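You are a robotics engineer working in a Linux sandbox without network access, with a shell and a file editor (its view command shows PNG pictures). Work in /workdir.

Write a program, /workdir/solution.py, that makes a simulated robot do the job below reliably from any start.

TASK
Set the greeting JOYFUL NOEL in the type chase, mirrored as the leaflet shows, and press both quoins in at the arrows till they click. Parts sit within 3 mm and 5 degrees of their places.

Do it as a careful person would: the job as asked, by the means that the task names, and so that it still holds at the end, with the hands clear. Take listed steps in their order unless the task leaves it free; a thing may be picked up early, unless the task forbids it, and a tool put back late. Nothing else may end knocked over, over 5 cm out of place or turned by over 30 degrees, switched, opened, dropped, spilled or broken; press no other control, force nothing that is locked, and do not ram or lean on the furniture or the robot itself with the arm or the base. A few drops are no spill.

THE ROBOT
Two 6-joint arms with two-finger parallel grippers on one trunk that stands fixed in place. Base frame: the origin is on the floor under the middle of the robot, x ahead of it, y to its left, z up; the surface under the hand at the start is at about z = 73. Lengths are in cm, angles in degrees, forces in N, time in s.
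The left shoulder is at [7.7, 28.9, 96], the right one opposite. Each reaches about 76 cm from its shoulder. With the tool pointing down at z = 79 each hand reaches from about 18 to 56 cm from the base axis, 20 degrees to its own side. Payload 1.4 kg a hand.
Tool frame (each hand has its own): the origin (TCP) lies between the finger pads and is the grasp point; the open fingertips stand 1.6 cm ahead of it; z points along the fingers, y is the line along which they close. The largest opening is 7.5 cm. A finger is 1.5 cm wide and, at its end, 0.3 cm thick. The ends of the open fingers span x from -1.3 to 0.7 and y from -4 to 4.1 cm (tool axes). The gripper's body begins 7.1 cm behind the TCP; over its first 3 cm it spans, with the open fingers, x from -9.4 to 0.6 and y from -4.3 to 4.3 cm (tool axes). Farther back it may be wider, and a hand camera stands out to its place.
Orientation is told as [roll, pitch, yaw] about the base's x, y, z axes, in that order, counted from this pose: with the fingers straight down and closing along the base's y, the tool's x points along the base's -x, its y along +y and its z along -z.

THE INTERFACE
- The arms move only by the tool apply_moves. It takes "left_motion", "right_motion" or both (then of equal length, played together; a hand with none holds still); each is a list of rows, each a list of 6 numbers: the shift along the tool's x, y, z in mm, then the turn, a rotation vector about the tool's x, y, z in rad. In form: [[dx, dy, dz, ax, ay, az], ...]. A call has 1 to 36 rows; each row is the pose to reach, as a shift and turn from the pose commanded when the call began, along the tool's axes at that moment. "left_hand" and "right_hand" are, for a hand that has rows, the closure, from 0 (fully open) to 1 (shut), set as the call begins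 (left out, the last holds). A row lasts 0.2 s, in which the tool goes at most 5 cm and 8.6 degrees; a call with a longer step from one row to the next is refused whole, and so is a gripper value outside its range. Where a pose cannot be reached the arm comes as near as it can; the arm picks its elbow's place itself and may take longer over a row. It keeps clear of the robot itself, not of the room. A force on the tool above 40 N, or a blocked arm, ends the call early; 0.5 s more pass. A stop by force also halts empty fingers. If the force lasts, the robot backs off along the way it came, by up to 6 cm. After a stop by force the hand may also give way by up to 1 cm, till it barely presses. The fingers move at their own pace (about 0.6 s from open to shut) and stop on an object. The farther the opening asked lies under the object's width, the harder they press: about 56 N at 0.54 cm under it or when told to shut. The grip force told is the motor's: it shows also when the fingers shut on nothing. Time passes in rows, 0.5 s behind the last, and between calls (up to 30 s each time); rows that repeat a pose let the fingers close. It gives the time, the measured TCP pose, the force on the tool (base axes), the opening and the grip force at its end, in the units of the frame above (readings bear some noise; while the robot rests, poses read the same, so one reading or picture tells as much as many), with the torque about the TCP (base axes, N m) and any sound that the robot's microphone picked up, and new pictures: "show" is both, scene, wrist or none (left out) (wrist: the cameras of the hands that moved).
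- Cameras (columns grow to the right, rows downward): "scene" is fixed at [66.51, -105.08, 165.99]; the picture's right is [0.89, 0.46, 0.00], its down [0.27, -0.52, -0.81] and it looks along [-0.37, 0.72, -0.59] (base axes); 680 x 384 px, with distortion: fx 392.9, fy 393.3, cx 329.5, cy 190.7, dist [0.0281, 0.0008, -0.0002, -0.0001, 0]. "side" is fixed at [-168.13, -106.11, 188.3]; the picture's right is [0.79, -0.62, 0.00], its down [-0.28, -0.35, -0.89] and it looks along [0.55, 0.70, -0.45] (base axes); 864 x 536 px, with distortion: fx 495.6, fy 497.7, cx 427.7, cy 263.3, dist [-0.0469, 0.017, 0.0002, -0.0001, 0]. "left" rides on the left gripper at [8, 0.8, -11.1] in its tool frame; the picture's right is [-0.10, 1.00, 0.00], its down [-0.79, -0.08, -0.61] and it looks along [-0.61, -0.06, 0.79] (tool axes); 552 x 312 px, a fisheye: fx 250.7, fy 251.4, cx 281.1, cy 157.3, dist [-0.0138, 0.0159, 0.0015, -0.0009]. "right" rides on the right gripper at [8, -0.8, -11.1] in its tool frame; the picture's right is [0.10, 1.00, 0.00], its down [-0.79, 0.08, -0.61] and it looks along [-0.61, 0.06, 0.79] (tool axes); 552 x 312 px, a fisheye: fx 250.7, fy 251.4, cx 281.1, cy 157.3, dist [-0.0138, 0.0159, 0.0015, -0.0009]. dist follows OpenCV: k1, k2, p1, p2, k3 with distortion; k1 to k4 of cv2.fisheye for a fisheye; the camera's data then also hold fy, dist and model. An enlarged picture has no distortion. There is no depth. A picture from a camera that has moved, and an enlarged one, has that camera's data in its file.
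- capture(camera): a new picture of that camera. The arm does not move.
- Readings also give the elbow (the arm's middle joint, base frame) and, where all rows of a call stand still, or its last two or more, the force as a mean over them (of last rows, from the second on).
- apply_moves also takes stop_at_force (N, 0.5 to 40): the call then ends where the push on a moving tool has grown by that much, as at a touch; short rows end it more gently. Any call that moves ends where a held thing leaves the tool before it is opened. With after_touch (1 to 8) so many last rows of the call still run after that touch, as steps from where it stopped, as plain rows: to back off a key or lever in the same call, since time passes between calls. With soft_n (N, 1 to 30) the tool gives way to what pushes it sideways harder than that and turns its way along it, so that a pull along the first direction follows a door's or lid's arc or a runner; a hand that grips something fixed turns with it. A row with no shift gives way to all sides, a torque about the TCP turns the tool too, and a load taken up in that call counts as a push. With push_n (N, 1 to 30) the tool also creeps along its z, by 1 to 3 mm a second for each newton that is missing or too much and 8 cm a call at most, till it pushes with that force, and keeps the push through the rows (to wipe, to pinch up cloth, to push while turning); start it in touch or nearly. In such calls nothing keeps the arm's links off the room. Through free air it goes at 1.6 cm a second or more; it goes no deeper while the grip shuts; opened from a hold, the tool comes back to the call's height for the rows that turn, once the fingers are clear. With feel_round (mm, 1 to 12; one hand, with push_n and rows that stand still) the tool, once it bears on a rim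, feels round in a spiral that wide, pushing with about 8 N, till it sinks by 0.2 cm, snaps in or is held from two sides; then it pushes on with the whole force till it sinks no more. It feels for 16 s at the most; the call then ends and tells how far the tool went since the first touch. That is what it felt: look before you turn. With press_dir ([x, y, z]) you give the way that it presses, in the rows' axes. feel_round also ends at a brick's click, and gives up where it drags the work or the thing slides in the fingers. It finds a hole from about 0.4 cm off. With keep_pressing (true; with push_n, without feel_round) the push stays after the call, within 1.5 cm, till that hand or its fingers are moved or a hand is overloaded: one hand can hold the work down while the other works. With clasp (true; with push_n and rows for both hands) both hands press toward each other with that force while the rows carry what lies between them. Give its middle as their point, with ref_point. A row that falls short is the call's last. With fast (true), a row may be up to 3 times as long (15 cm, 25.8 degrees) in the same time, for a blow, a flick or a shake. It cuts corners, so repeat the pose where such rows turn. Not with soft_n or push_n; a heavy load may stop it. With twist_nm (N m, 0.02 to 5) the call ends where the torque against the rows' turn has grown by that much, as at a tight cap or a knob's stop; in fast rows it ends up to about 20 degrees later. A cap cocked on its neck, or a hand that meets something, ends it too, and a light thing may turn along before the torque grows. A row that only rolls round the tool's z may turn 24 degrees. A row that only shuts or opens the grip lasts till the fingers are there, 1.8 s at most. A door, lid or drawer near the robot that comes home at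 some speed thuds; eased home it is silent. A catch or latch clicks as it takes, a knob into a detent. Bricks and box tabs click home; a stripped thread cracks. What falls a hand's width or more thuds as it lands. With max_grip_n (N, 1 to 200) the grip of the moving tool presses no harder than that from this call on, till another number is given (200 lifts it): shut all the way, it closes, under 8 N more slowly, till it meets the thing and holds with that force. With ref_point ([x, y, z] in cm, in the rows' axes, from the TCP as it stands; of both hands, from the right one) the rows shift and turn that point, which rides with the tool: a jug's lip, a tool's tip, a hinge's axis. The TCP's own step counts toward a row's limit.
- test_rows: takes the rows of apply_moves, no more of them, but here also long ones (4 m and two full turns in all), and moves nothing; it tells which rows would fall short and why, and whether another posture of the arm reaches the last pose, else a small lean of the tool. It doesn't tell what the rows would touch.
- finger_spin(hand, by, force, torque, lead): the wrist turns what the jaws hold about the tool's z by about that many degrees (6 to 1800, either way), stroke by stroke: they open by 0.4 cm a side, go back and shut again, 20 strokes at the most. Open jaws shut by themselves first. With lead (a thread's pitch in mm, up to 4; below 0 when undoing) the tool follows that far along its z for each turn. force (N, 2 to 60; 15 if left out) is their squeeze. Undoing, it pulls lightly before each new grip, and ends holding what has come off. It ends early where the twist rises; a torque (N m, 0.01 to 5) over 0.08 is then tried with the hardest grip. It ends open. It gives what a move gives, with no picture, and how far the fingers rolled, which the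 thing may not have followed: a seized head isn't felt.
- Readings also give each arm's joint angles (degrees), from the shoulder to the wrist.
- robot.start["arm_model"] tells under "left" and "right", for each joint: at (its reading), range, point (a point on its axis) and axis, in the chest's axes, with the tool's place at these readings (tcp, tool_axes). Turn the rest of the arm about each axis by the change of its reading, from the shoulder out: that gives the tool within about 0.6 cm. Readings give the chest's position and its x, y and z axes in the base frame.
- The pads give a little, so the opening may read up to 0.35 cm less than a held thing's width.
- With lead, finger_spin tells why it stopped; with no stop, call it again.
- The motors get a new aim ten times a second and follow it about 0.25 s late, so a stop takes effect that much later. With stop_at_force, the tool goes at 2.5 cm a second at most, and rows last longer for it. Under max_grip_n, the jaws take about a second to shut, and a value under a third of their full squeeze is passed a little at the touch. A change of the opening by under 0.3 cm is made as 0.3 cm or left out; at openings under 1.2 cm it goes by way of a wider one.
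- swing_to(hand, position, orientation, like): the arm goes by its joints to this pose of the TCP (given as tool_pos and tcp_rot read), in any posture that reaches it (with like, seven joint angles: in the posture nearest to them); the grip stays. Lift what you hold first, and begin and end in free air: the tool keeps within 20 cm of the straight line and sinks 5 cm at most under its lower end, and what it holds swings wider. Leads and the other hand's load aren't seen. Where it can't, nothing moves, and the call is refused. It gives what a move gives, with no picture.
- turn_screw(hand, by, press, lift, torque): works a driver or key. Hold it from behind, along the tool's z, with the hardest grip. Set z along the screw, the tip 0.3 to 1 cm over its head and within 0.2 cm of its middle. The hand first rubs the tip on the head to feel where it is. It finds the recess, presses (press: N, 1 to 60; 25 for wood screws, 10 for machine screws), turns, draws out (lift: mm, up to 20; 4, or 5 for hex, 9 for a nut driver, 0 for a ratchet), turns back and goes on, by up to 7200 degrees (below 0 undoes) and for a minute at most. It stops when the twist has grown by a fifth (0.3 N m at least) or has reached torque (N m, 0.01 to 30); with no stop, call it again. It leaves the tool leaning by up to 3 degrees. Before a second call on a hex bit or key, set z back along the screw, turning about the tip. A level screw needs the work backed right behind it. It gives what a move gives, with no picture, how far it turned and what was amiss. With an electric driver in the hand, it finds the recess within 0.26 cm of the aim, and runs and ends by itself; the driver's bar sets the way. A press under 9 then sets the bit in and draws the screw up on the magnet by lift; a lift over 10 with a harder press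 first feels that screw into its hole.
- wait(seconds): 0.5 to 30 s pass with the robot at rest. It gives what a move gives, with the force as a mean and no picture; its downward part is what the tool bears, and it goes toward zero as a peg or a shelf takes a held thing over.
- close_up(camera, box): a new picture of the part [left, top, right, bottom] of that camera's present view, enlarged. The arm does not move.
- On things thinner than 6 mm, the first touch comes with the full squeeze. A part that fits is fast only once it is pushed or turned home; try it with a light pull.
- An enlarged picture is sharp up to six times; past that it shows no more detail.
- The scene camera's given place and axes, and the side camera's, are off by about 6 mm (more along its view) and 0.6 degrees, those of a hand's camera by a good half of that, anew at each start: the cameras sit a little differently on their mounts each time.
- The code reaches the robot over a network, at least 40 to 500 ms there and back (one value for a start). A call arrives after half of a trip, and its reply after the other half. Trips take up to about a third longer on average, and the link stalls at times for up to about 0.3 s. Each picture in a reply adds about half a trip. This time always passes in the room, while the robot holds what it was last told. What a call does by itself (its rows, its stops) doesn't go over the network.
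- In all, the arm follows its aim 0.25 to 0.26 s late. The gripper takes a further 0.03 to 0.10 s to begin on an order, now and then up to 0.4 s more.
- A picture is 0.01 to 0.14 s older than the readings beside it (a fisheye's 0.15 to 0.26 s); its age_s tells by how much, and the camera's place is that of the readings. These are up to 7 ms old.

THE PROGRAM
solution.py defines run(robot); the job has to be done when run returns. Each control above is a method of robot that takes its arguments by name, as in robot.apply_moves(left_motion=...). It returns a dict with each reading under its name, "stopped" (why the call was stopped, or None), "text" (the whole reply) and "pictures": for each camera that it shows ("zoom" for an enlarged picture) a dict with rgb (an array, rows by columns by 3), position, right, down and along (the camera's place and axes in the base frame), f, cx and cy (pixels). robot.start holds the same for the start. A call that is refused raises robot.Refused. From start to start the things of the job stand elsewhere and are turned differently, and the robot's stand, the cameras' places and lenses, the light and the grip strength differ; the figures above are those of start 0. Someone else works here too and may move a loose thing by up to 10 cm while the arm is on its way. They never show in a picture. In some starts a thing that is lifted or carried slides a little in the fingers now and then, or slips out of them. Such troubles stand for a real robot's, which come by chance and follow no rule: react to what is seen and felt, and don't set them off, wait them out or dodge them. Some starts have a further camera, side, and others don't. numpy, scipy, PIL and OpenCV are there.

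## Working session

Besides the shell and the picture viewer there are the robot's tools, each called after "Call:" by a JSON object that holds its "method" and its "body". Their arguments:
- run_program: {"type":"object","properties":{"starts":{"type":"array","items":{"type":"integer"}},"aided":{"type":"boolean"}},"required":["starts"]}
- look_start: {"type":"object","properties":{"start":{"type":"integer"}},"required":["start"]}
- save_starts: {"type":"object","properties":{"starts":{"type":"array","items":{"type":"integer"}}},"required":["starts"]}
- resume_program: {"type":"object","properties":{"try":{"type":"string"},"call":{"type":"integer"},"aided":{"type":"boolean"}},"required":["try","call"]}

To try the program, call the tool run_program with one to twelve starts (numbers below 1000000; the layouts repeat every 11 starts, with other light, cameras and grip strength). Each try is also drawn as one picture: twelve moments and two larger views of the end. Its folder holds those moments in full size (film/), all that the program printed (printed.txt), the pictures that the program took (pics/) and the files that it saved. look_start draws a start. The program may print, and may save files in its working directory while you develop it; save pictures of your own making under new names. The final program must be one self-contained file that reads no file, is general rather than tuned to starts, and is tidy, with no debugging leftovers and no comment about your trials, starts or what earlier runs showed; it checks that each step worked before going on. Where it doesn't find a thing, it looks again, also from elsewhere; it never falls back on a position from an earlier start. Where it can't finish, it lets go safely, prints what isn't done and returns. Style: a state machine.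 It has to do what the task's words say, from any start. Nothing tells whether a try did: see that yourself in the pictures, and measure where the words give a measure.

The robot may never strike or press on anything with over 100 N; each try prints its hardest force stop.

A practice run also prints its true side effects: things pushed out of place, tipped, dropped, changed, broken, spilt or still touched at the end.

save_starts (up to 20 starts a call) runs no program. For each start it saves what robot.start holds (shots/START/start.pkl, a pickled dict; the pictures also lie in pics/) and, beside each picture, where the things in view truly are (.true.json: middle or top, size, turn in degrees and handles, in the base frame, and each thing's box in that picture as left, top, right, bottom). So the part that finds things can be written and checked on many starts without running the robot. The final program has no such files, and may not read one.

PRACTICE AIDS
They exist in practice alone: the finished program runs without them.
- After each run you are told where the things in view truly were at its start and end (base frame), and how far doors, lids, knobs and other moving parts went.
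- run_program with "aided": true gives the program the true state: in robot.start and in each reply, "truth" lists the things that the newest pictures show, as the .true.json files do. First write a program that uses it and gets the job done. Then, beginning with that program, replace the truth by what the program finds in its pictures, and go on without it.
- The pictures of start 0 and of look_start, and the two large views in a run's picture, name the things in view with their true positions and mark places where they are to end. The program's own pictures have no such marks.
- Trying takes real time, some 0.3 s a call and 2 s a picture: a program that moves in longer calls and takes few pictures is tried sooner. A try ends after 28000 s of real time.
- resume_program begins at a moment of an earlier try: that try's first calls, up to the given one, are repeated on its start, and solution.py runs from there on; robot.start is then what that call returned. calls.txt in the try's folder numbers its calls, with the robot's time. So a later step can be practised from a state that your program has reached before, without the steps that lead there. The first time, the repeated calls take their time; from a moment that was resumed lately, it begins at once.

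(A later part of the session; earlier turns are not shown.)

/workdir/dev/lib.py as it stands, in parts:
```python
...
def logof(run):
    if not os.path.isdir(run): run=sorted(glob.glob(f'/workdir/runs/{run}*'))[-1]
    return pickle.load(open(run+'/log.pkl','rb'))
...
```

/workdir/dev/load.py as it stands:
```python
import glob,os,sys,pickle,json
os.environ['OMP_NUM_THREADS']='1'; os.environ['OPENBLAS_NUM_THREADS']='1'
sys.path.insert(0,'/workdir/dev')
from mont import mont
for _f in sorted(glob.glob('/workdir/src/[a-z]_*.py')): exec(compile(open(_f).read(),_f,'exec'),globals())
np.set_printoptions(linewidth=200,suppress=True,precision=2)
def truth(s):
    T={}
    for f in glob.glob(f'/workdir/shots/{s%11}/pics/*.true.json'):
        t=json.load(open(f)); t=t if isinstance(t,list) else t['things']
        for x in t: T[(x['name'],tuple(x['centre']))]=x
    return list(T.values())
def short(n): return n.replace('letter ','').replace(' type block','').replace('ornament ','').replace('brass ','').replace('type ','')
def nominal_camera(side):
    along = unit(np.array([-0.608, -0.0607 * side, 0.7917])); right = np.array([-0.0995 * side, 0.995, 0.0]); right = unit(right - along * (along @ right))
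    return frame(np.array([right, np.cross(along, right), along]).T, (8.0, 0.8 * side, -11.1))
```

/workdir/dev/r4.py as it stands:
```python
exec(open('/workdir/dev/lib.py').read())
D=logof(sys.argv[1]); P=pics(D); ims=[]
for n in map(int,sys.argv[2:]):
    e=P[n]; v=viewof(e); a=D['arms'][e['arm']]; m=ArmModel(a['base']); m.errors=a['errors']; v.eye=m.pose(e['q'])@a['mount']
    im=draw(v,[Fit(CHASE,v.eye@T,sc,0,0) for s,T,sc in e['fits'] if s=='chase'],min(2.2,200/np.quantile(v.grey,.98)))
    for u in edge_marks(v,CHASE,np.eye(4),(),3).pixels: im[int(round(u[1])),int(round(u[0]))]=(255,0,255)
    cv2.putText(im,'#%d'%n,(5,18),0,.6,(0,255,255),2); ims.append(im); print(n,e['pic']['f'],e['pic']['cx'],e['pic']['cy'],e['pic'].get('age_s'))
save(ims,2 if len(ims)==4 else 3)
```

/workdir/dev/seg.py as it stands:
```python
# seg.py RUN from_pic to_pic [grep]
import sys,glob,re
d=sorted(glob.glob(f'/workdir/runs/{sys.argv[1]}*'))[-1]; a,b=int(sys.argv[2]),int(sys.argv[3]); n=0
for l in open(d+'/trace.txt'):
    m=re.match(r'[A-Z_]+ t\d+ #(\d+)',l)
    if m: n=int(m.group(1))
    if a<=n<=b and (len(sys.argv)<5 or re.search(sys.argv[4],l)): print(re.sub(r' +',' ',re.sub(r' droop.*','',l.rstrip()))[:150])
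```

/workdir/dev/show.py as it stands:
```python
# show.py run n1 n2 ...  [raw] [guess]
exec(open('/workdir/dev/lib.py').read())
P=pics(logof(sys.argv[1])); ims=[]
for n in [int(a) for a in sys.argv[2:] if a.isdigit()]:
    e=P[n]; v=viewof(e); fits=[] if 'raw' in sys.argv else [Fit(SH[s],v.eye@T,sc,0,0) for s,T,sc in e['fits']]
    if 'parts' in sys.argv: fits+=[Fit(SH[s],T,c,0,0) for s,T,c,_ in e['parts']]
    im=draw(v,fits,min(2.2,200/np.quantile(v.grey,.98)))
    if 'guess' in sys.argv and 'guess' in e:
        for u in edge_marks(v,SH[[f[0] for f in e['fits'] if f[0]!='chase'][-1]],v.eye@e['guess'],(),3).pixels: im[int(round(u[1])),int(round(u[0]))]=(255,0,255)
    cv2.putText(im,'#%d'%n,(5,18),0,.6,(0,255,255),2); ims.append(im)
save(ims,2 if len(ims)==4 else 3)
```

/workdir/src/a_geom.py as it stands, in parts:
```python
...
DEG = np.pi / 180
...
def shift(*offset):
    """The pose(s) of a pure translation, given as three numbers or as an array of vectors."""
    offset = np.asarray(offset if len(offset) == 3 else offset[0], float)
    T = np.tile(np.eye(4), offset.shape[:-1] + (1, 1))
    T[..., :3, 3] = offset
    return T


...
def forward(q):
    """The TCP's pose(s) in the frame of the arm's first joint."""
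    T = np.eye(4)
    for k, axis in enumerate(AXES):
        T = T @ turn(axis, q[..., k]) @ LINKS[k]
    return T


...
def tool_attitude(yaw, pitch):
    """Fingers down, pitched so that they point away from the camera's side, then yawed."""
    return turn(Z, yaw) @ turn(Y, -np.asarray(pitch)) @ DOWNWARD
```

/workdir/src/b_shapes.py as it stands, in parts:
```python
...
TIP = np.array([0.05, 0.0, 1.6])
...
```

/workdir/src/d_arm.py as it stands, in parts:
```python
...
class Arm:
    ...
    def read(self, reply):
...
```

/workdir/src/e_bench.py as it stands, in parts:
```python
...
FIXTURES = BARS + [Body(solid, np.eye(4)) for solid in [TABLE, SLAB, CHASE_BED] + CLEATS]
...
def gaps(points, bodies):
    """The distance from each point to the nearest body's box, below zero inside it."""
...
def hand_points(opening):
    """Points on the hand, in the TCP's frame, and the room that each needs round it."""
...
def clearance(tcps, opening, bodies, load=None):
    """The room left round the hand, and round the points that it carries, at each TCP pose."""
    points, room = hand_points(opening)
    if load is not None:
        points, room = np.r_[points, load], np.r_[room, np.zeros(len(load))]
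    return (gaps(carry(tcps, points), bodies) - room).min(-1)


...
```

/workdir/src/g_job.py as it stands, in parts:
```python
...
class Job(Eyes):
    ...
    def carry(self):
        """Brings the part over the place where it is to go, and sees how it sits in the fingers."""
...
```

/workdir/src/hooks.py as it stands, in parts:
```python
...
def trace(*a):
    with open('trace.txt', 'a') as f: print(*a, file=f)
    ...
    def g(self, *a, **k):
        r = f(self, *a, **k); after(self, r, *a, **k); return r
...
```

```bash
cd /workdir; python - <<'E'
exec(open('/workdir/dev/lib.py').read())
for z in (1.7,1.9,2.1,2.3):
    tcp=shift(-3.66,-0.9,z)@tool_attitude(-90*DEG,42*DEG)@shift(-TIP)
    pts,room=hand_points(4.3); g=gaps(carry(tcp,pts),FIXTURES)-room; k=g.argmin(); print(z,clearance(tcp,4.3,FIXTURES),pts[k],carry(tcp,pts[k]))
E
python dev/seg.py 026_start22 79 87 | grep -v "settle\|way\|slide" | cut -c1-150;  python dev/seg.py 026_start17 119 124 | grep -v "settle\|way" | cut -c1-150
```

```text
1.7 -0.4014783638153152 [0.65 2.4  1.6 ] [-1.26 -0.45  1.3 ]
1.9 -0.20147836381531506 [0.65 2.15 1.6 ] [-1.51 -0.45  1.5 ]
2.1 -0.0014783638153148815 [0.65 2.15 1.6 ] [-1.51 -0.45  1.7 ]
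2.3 0.1985216361846844 [0.65 2.15 1.6 ] [-1.51 -0.45  1.9 ]
INSPECT t893 #79 O(10.85,8.52,1.04|-173 t0) 0.89
TAKE t896 #80 O(10.80,8.52,1.06|-174 t1) left 3.7 (10.3,8.5,1.4 y6 p40 r-10) open 6.0 SKEW
 track #81 O s0.74 v1.00 [-1.83 -1.7 0.6 0.22 -0.12 0.08]
 grip 0.00 -> 3.74 56.3
CARRY t916 #81
 held #82 O s7.3 [-1.48 -0.31 -3.82 0.73 1.57 -1.31]
INSERT t924 #83 O(-3.66,-1.28,1.80|90 t0) (-3.6,-0.9,1.7 y-91 p42 r1) cost 0.4
CARRY t970 #83
 held #84 O s9.6 [ 0. 0.04 -0. -0.37 -0.21 0.38]
PUT_DOWN t974 #84 O(-21.50,-4.00,0.10|90 t0) (-21.5,-3.7,0.0 y-90 p41 r1) cost 1.3
 grip 5.30 -> 5.32 0.1
TAKE t984 #84 O(-21.44,-4.12,0.10|90 t0) right 1.3 (-21.6,-4.1,-0.2 y-0 p10 r-0) open 4.8
 track #85 O s0.98 v1.00 [-2.5 -1.51 1.83 0.11 -0.78 -0.08]
 grip 0.00 -> 2.51 55.8
CARRY t1006 #85
 held #86 O s8.0 [ 2.01 0.06 -1.43 0.18 -0.46 -0.01]
 learn #87 r s0.84 v0.42 [-0.53 -0.68 -0.73 -0.22 0.08 -0.06] -> [-0.27 -0.47 -0.41 -0.15 0.06 -0.02]
INSERT t1012 #87 O(-3.66,-1.28,1.55|90 t0) (-3.7,-1.3,0.9 y0 p10 r0) cost 0.1
 grip 3.10 -> 3.10 0.1
NUDGE t1024 #87
CHECK t1032 #87
 learn #88 r s0.84 v0.47 [-0.03 0.35 0.2 -0.17 -0.08 -0.02] -> [-0.03 0.31 0.18 -0.17 -0.07 -0.03]
 track #88 O s1.00 v0.76 [-0.03 0.68 0.63 -0.1 -0.72 0.01]
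 CHECK O [ 0. 0.68 0.6 -0.1 -0.72] lean 0.7
CARRY t1274 #119
 held #120 quoin s8.8 [0.69 0.17 0.38 0.03 0.01 0.16]
 learn #121 r s0.58 v0.45 [-0.13 -8.7 1.22 0.28 0.14 0.56] -> [-0.89 -8.18 2.1 0.23 0. 0.58]
INSERT t1283 #121 quoin(-3.66,-7.81,2.30|90 t0) (-3.6,-8.0,2.3 y90 p55 r-0) cost 0.5
 slide [-0.2 1.3 6.63 1.14 0.18 0.43] part z 2.64
 slide [ 1.38 1.79 6.25 0.79 -0.51 0.25] part z 2.60
 slide [-1.99 1.06 6.49 0.43 0.29 0.15] part z 2.61
 slide [-0.7 0.3 6.74 0.39 0.26 -0.06] part z 2.63
 slide [ 0.19 2.96 6.43 0.97 -0.42 0.54] part z 2.62
 slide [ 2.59 1.5 6.9 0.79 -0.61 0.19] part z 2.66
 slide [ 2.71 1.66 12.26 1.08 -0.47 0.14] part z 3.20
CARRY t1320 #121
 held #122 quoin s10.0 [-0.23 0.01 -0.35 0.03 -3.13 -0.07]
 learn #123 r s0.63 v0.42 [-0.14 7.51 0.89 0.33 -0.08 0.92] -> [ 0.01 7.05 -0.17 0.31 0.06 0.87]
INSERT t1325 #123 quoin(-3.66,-7.81,2.30|90 t0) (-3.6,-8.0,2.3 y90 p52 r-0) cost 0.5
 slide [-0.28 1.77 7.32 0.87 0.39 0.22] part z 2.70
 slide [ 1.71 1.23 5.55 0.74 -0.34 0.08] part z 2.52
 grip 4.30 -> 4.30 0.0
CHECK t1339 #123
 learn #124 r s0.51 v0.29 [-2.38 0.78 3.61 0.73 0.56 -0.03] -> [-2.41 0.79 3.56 0.71 0.56 -0.01]
 track #124 quoin s0.50 v0.94 [-0.06 -0.08 1.26 1.6 -0.7 1.47]
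 CHECK quoin [ 0. -0.09 1.19 1.6 -0.7 ] lean 1.8
PRESS t1345 #124
 SOUND ['heard: snap']
CHECK t1358 #124
FINISH t1358 #124
END real 1294 s, 124 pictures, 448 moves
```

```bash
cd /workdir; python dev/r4.py 026_start17 121 123 69; python - <<'E'
exec(open('/workdir/dev/lib.py').read())
D=logof('026_start17')
for e in D['log']:
    if e['kind']=='move' and 1283<e['t']<1340: print(e['t'],carry(e['tcp'],TIP).round(2),e['force'],((e['aims'][-1]-e['q'])/DEG).round(1),(e['q']/DEG).round(0))
E
```

```text
121 468.6 273.3 324.5 0.222
123 467.8 273.3 327.2 0.209
69 469.7 273.4 321.9 0.224
1285.2 [-3.65 -8.04  3.33] [3.3, -1.1, 1.6] [-0.   0.4  0.1 -0.7 -0.2  0.1] [ 16.  53.  84.  21. -52. -66.]
1287.0 [-3.68 -7.82  2.62] [-1.4, -0.8, 2.0] [ 0.1  0.8  0.4 -0.9  1.2  0.4] [ 16.  55.  84.  19. -53. -66.]
1288.5 [-3.95 -7.91  2.97] [-0.2, -0.4, -1.3] [ 0.2 -1.1  0.2 -0.8  0.1  0.3] [ 16.  54.  84.  21. -53. -67.]
1289.7 [-3.92 -7.87  3.12] [4.1, 0.0, -1.1] [ 0.1 -0.8  0.2 -0.   0.5  0.1] [ 16.  53.  85.  20. -52. -66.]
1291.9 [-3.72 -7.78  2.58] [-1.6, -1.1, 1.9] [-0.   1.   0.   0.   0.8 -0. ] [ 16.  54.  85.  18. -53. -66.]
1293.4 [-3.81 -7.87  2.98] [0.6, -0.3, -1.4] [-0.  -0.9  0.  -0.1 -0.1  0.1] [ 16.  54.  85.  19. -52. -66.]
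1294.6 [-3.6  -8.08  3.07] [-1.6, 0.0, -0.4] [-0.   0.2 -0.2 -0.4 -0.   0.3] [ 16.  54.  84.  21. -52. -67.]
1295.8 [-3.44 -8.04  3.25] [2.2, 0.2, -1.3] [-0.  -0.6 -0.  -0.7 -0.3  0.3] [ 16.  54.  83.  21. -52. -66.]
1297.9 [-3.63 -7.86  2.59] [-2.8, -0.9, 2.9] [-0.1  1.2 -0.2 -1.   0.3 -0. ] [ 16.  55.  84.  19. -52. -66.]
1299.5 [-3.86 -7.98  2.96] [0.7, 0.4, -1.0] [ 0.  -1.  -0.2 -0.3  0.1  0. ] [ 16.  54.  84.  21. -52. -66.]
1300.6 [-3.65 -7.84  3.24] [0.3, 0.2, -0.9] [ 0.2 -0.6  0.  -0.6 -0.1  0.4] [ 16.  54.  83.  22. -52. -68.]
1302.8 [-3.71 -7.68  2.62] [-2.1, -1.9, 2.9] [ 0.2  1.1 -0.1 -1.   0.2  0. ] [ 16.  55.  83.  21. -53. -67.]
1304.4 [-3.84 -7.69  3.12] [-1.7, -1.2, -0.7] [ 0.1 -0.9 -0.  -0.3  0.   0.1] [ 16.  54.  83.  22. -53. -67.]
1305.5 [-3.67 -8.15  3.18] [4.5, 1.3, -1.1] [-0.2 -0.7  0.2 -0.3 -0.   0.3] [ 16.  53.  86.  18. -51. -65.]
1307.7 [-3.63 -7.91  2.6 ] [-1.8, 0.0, 2.7] [-0.1  0.9  0.  -0.3  0.8  0.3] [ 16.  54.  86.  17. -53. -65.]
1309.2 [-3.78 -7.96  2.88] [1.0, -0.2, -1.2] [-0.  -1.1 -0.3  0.4  0.1 -0. ] [ 16.  53.  86.  17. -53. -65.]
1310.4 [-3.94 -7.98  3.28] [1.2, 1.4, -0.5] [ 0.2 -0.6 -0.2  0.5  0.1 -0.2] [ 16.  53.  86.  18. -52. -66.]
1312.6 [-3.83 -7.81  2.64] [-1.9, -0.1, 2.0] [ 0.2  0.8  0.3 -0.3  0.7  0.2] [ 16.  54.  86.  17. -52. -66.]
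1314.1 [-4.  -7.9  3.1] [-0.4, -0.4, -1.8] [ 0.2 -1.  -0.1 -0.4  0.1  0.5] [ 16.  53.  86.  19. -53. -66.]
1315.5 [-3.22 -8.02  3.28] [-0.9, 0.1, 0.4] [-0.1  0.5 -0.5  0.1 -0.2 -0.1] [ 16.  54.  83.  21. -52. -66.]
1317.2 [-2.92 -7.78  3.18] [-5.7, -2.1, 5.1] [ 0.1  1.4  0.2 -0.9  0.8 -0. ] [ 15.  55.  82.  20. -53. -66.]
1318.8 [-3.04 -7.85  3.68] [2.1, 0.5, -0.1] [ 0.1 -0.8 -0.4  0.1  0.1  0. ] [ 15.  54.  82.  21. -53. -66.]
1320.2 [-3.27 -7.89  4.93] [0.4, 0.2, -1.3] [ 0.1 -0.6 -0.6  0.1 -0.   0. ] [ 16.  52.  83.  23. -53. -66.]
1321.5 [-3.81 -8.16  4.13] [2.0, -0.1, -1.0] [ 0.3 -0.7 -0.3 -0.1 -0.   0. ] [ 16.  52.  85.  22. -52. -66.]
1327.0 [-3.75 -8.17  3.17] [0.1, -0.4, 0.1] [ 0.4  0.3 -0.3 -0.2  0.3  0.1] [ 17.  53.  83.  23. -49. -67.]
1328.2 [-3.64 -8.1   3.15] [-1.7, -0.7, 0.4] [ 0.5  0.1 -0.1 -0.5  0.3  0.2] [ 17.  53.  83.  23. -49. -66.]
1330.0 [-3.68 -7.76  2.65] [-1.8, 0.0, 2.0] [ 0.3  0.9  0.5 -1.4  1.2 -0.1] [ 17.  54.  83.  22. -50. -66.]
1331.5 [-3.79 -7.97  3.16] [4.7, 0.7, -2.5] [ 0.4 -0.8 -0.1 -0.5  0.   0.2] [ 17.  53.  83.  24. -50. -66.]
1332.7 [-3.84 -7.97  3.12] [1.4, 0.3, -0.1] [ 0.2 -0.8  0.6 -1.  -0.   0.5] [ 17.  53.  83.  23. -49. -67.]
1334.9 [-3.69 -7.82  2.47] [-0.3, -1.0, 2.3] [ 0.1  0.8  0.1 -0.3  0.6  0.1] [ 17.  54.  84.  20. -49. -66.]
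1336.0 [-3.66 -7.84  2.49] [-0.9, -0.6, 1.6] [ 0.1  0.4  0.  -0.3  0.2  0.3] [ 17.  54.  84.  20. -49. -66.]
1337.2 [-3.6  -7.73  2.56] [4.2, -0.1, 1.2] [-0.   0.3  0.4 -0.5 -0.1  0.2] [ 17.  54.  84.  21. -49. -66.]
1339.4 [-3.58 -7.87  7.  ] [-0.1, 0.0, -0.4] [ 0.2 -0.5 -0.4  0.2 -0.   0.2] [ 17.  48.  82.  27. -49. -66.]
```

View /workdir/dev/m.png

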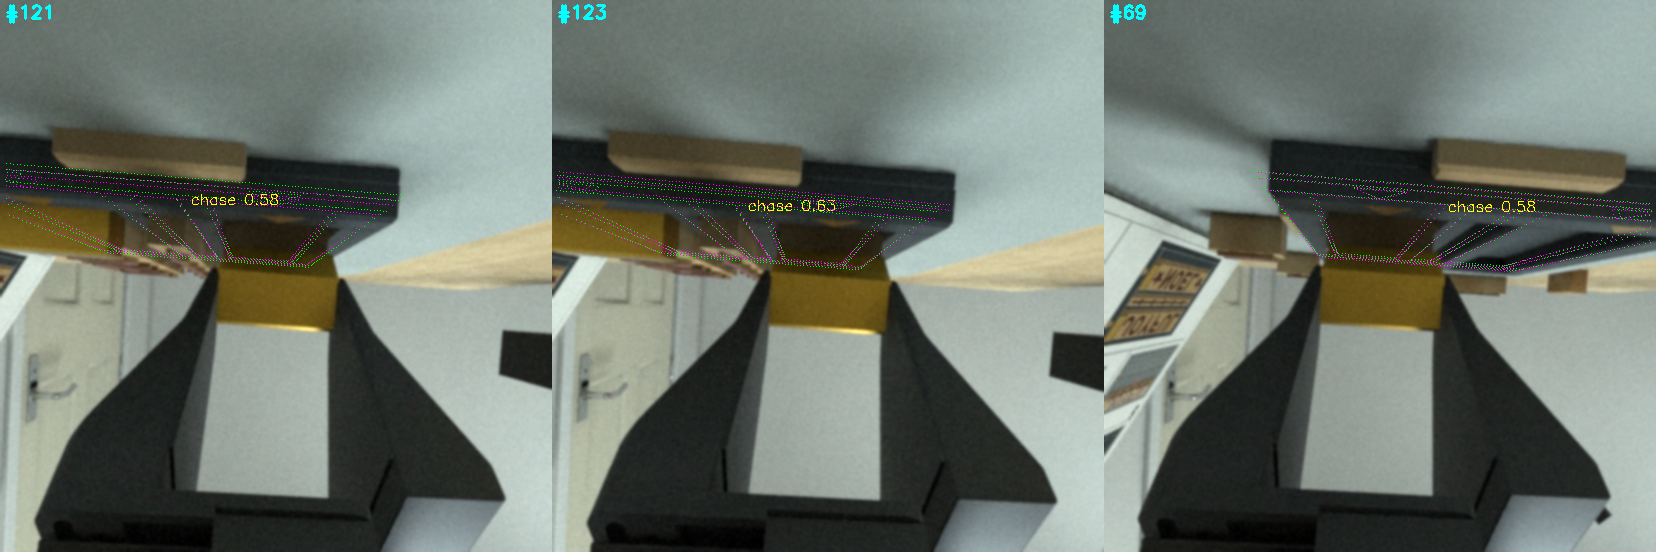

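```bash
cd /workdir; python - <<'E'
exec(open('/workdir/dev/lib.py').read())
import re
for r in sorted(glob.glob('runs/026*')):
    D=logof(r); T=open(r+'/trace.txt').read().splitlines(); M=[e for e in D['log'] if e['kind']=='move' and e['state']=='insert']
    out=[]; i=0; name=''
    for l in T:
        if l.startswith('INSERT'): name=l.split()[3].split('(')[0][:2]; gz=float(l.split(',')[2].split('|')[0]); ins=True
        elif not l.startswith(' '): ins=False
        elif ins and 'part z' in l: out.append((name,gz,float(l.split('part z')[1])))
    # the slow slides are the long insert moves that go down
    F=[]
    for a,b in zip(M,M[1:]):
        if a['arm']==b['arm'] and b['t']-a['t']<8 and len(b['aims'])>4 and b['tcp'][2,3]<a['tcp'][2,3]-.02 and not np.allclose(b['aims'][0],b['aims'][-1]) and (forward(b['aims'][-1])[2,3]<forward(a['aims'][-1])[2,3]-.9) and carry(a['tcp'],TIP)[2]<3.7: F.append(b['force'][2])
    print(r[-2:],len(out),len(F),' '.join('%s%+.1f/%.0f'%(n,z-g,f) for (n,g,z),f in list(zip(out,F))[:26]))
E
```

```text
16 15 14 L-0.2/0 U-0.1/4 F-0.1/0 Y-0.1/1 O-0.1/5 J+0.1/4 qu-0.2/1 ru-0.2/1 st-0.1/1 L+0.0/1 E-0.0/2 O+0.0/1 N+0.1/1 st+0.0/1
17 23 23 L-0.0/0 U+0.0/3 F+0.0/0 Y+0.1/2 O+0.0/2 J-0.0/1 qu+0.0/1 ru+0.1/1 st-0.0/-0 L+0.0/2 E+0.0/2 O+0.0/2 N+0.1/4 st+0.1/1 qu+0.3/2 qu+0.3/2 qu+0.3/3 qu+0.3/3 qu+0.3/3 qu+0.4/2 qu+0.9/5 qu+0.4/2 qu+0.2/2
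18 15 14 L+0.0/-0 U+0.0/1 F-0.2/2 Y+0.0/2 O-0.1/-0 J+0.1/2 qu-0.3/0 ru-0.1/1 st+0.0/4 L-0.1/2 E-0.1/5 O-0.1/3 N-0.1/5 st-0.0/3
19 21 21 L-0.0/1 U+0.0/1 F+0.7/2 F+0.7/3 F+0.8/2 F+0.7/3 F+0.7/1 F-0.1/0 Y-0.1/4 O-0.0/2 J+0.0/2 qu-0.2/2 ru+0.0/1 st+0.0/2 L+0.4/1 L-0.2/2 E-0.1/2 O-0.1/2 N+0.1/2 st+0.1/2 qu-0.1/1
20 16 14 L+0.1/2 U-0.1/0 F+0.1/1 Y+0.0/1 O-0.2/1 J-0.1/1 qu+0.3/1 qu-0.5/2 ru+0.0/1 st+0.0/2 L+0.1/2 E+0.1/1 O-0.4/2 N+0.1/1
21 91 43 L+0.0/2 U-0.1/1 F-0.0/1 Y-0.1/0 O-0.0/2 J-0.1/2 qu-0.2/2 qu+1.2/5 qu+0.5/5 qu+0.5/5 qu+0.6/7 qu+0.5/6 qu+0.6/6 qu+0.5/5 qu+1.4/6 qu+1.4/7 qu+0.7/5 qu+0.7/5 qu+0.7/5 qu+0.7/4 qu+0.7/4 qu+1.9/4 qu+1.2/4 qu+1.2/4 qu+1.2/3 qu+1.2/3
22 24 24 L+0.0/2 U+0.0/2 F-0.0/3 Y-0.1/0 O+0.1/7 J-0.0/2 qu-0.5/0 ru+0.1/1 st+1.0/4 st+0.9/4 st-0.1/1 L-0.1/1 E-0.0/3 O+0.4/3 O+0.4/2 O+0.5/3 O+0.4/2 O+0.3/3 O+0.4/1 O+0.8/4 O-0.0/1 N-0.0/2 st+0.1/8 qu+0.2/1
23 16 16 L-0.0/2 U-0.0/1 F-0.0/1 Y+0.0/1 O-0.0/1 J-0.1/2 qu-0.1/2 ru-0.1/-1 st-0.1/4 L+0.0/3 E+0.0/2 O-0.2/3 N-0.0/1 st-0.1/2 qu+0.5/3 qu-0.4/0
```

```bash
cd /workdir; python dev/seg.py 026_start20 31 36 | grep -v "settle\|way\|slide\|learn" | cut -c1-140;  python dev/seg.py 026_start17 80 83 | grep -v "settle\|way\|slide\|learn" | cut -c1-140; python dev/seg.py 026_start22 62 65 | grep -v "settle\|learn" | cut -c1-140; python dev/seg.py 026_start19 99 101 | grep -v "settle\|learn" | cut -c1-140; python dev/show.py 026_start20 32 33 guess; cp dev/m.png dev/m1.png; python dev/show.py 026_start19 100 guess; python -c "
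import cv2,numpy as np
cv2.imwrite('dev/m.png',np.hstack([cv2.imread('dev/m1.png'),cv2.imread('dev/m.png')]))"
```

```text
TAKE t207 #31 U(11.58,4.42,1.01|-115 t0) left 1.9 (11.3,4.6,1.1 y-25 p45 r0) open 4.8
 track #32 U s0.63 v1.00 [ 1.33 2.95 0.53 0.02 -0.06 0.11]
 grip 0.00 -> 2.51 54.9
CARRY t222 #32
 held #33 U s3.8 [ 2.3 -0.08 7.09 -0.03 21.11 0.1 ]
 held #35 U s5.6 [-0.23 -0. -0.49 0.04 -1.5 0.14]
PUT_DOWN t233 #35 U(-26.00,-4.00,0.40|165 t10) (-25.8,-3.3,1.1 y-105 p55 r-0) cost 2.0
 grip 4.10 -> 4.10 0.0
TAKE t243 #35 U(-25.98,-3.99,0.10|165 t0) left 1.5 (-25.8,-3.4,-0.2 y-105 p30 r0) open 4.8
 track #36 U s0.86 v1.00 [-0.09 2.26 0.12 -0.73 0.71 -1.15]
 grip 0.00 -> 2.51 54.7
CARRY t254 #36
 held #37 U s7.3 [-0.06 -0.16 -0.41 0.27 -0.74 -0.01]
TAKE t814 #80 L(-16.10,-15.54,0.77|93 t21) left 2.0 (-15.3,-15.5,0.7 y-165 p-16 r2) open 6.0 SKEW
 track #81 L s0.75 v1.00 [ 0.85 -1.77 1.06 0.51 -4.44 -0.71]
 grip 0.00 -> 2.50 59.6
CARRY t831 #81
 held #82 L s5.9 [-4.68 -0.25 -2.35 0.19 -8.73 0.26]
 held #84 L s8.5 [-0.07 -0.02 0.06 0.07 -0.08 0.04]
INSERT t631 #63 rule(0.00,0.00,2.05|-0 t0) (0.0,0.5,2.1 y-90 p57 r-0) cost 0.8
 way 5 (0.0,0.9,3.6 y-90 p53 r-0)
 slide [ 1.11 -1.47 4.6 -0.58 -0.25 -0.13] part z 2.18
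 grip 1.70 -> 1.69 0.1
CHECK t643 #63
 track #64 rule s0.82 v0.80 [-0.34 0.41 -0.18 -0.02 5.04 -0.11]
 CHECK rule [ 0. 0.41 -0.46 -0.02 5.04] lean 5.0
PRESS t649 #64
CHECK t670 #64
 track #65 rule s0.99 v0.81 [ 0.32 -0.13 1.17 -0.18 -6.71 -0.01]
 CHECK rule [ 0. 0.29 1.1 -0.2 -1.67] lean 1.7
TAKE t674 #65 star(-12.33,1.52,0.91|-138 t1) left 1.2 (-12.4,1.6,0.6 y-48 p21 r0) open 6.0
 track #66 star s0.94 v1.00 [ 0.05 1.03 -0.42 -0.22 -0.15 -0.06]
 grip 0.00 -> 2.51 56.3
CARRY t1038 #99
 held #100 quoin s-6.0 [-0.5 0.01 0.72 -0.12 -2.72 0.22]
INSERT t1046 #101 quoin(-3.66,-7.81,3.00|90 t0) (-3.7,-8.0,2.2 y90 p55 r0) cost 0.9
 way 2 (-3.7,-8.0,2.5 y90 p55 r0)
 slide [-0.04 -0.18 2.65 0.12 -0.11 -0.09] part z 2.92
 grip 4.30 -> 4.31 0.0
CHECK t1054 #101
 track #102 quoin s0.69 v0.87 [ 0.06 0.11 0.36 -1.06 -0.25 0.79]
 CHECK quoin [ 0. 0.12 0.44 -1.06 -0.25] lean 1.1
```

View /workdir/dev/m.png

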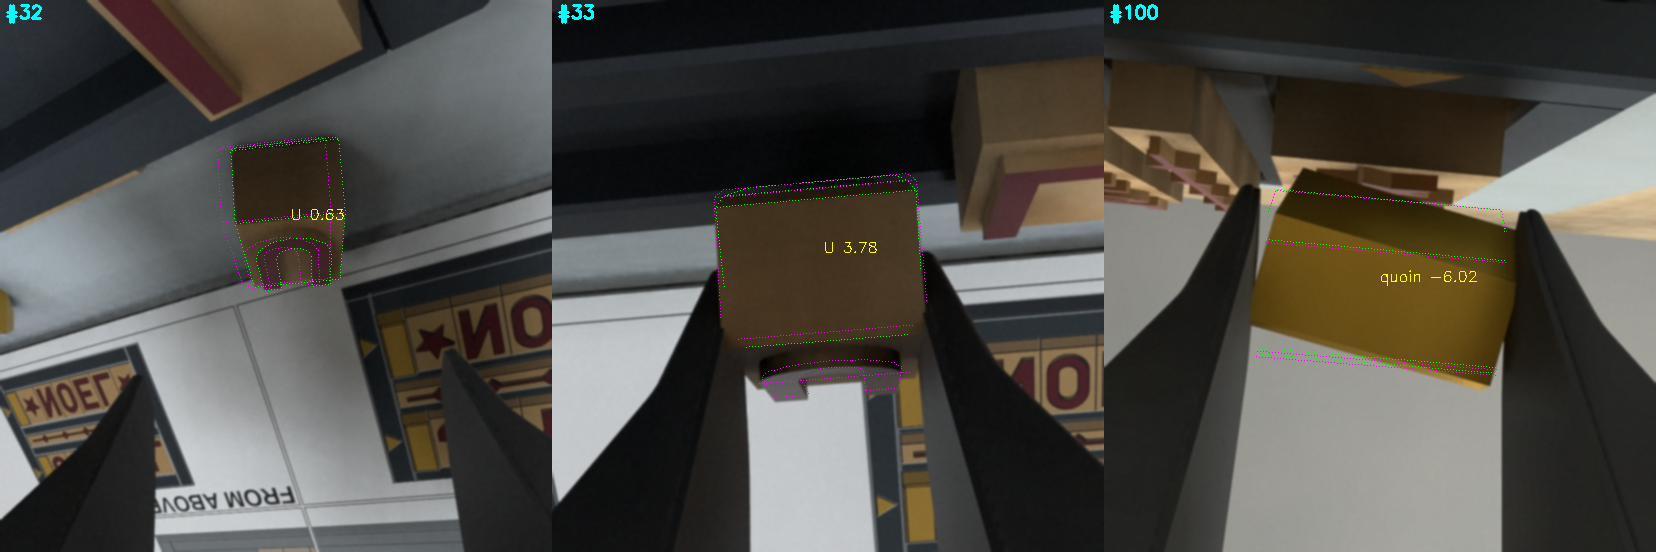

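```bash
cd /workdir; ls; wc -l src/*.py
```

```text
dev
pics
runs
shots
solution.py
src
src_bak1
src_bak2
src_bak3
start0
   166 src/a_geom.py
   195 src/b_shapes.py
     3 src/build.py
   479 src/c_vision.py
   208 src/d_arm.py
   162 src/e_bench.py
   284 src/f_plan.py
   418 src/g_job.py
   102 src/hooks.py
  2017 total
```

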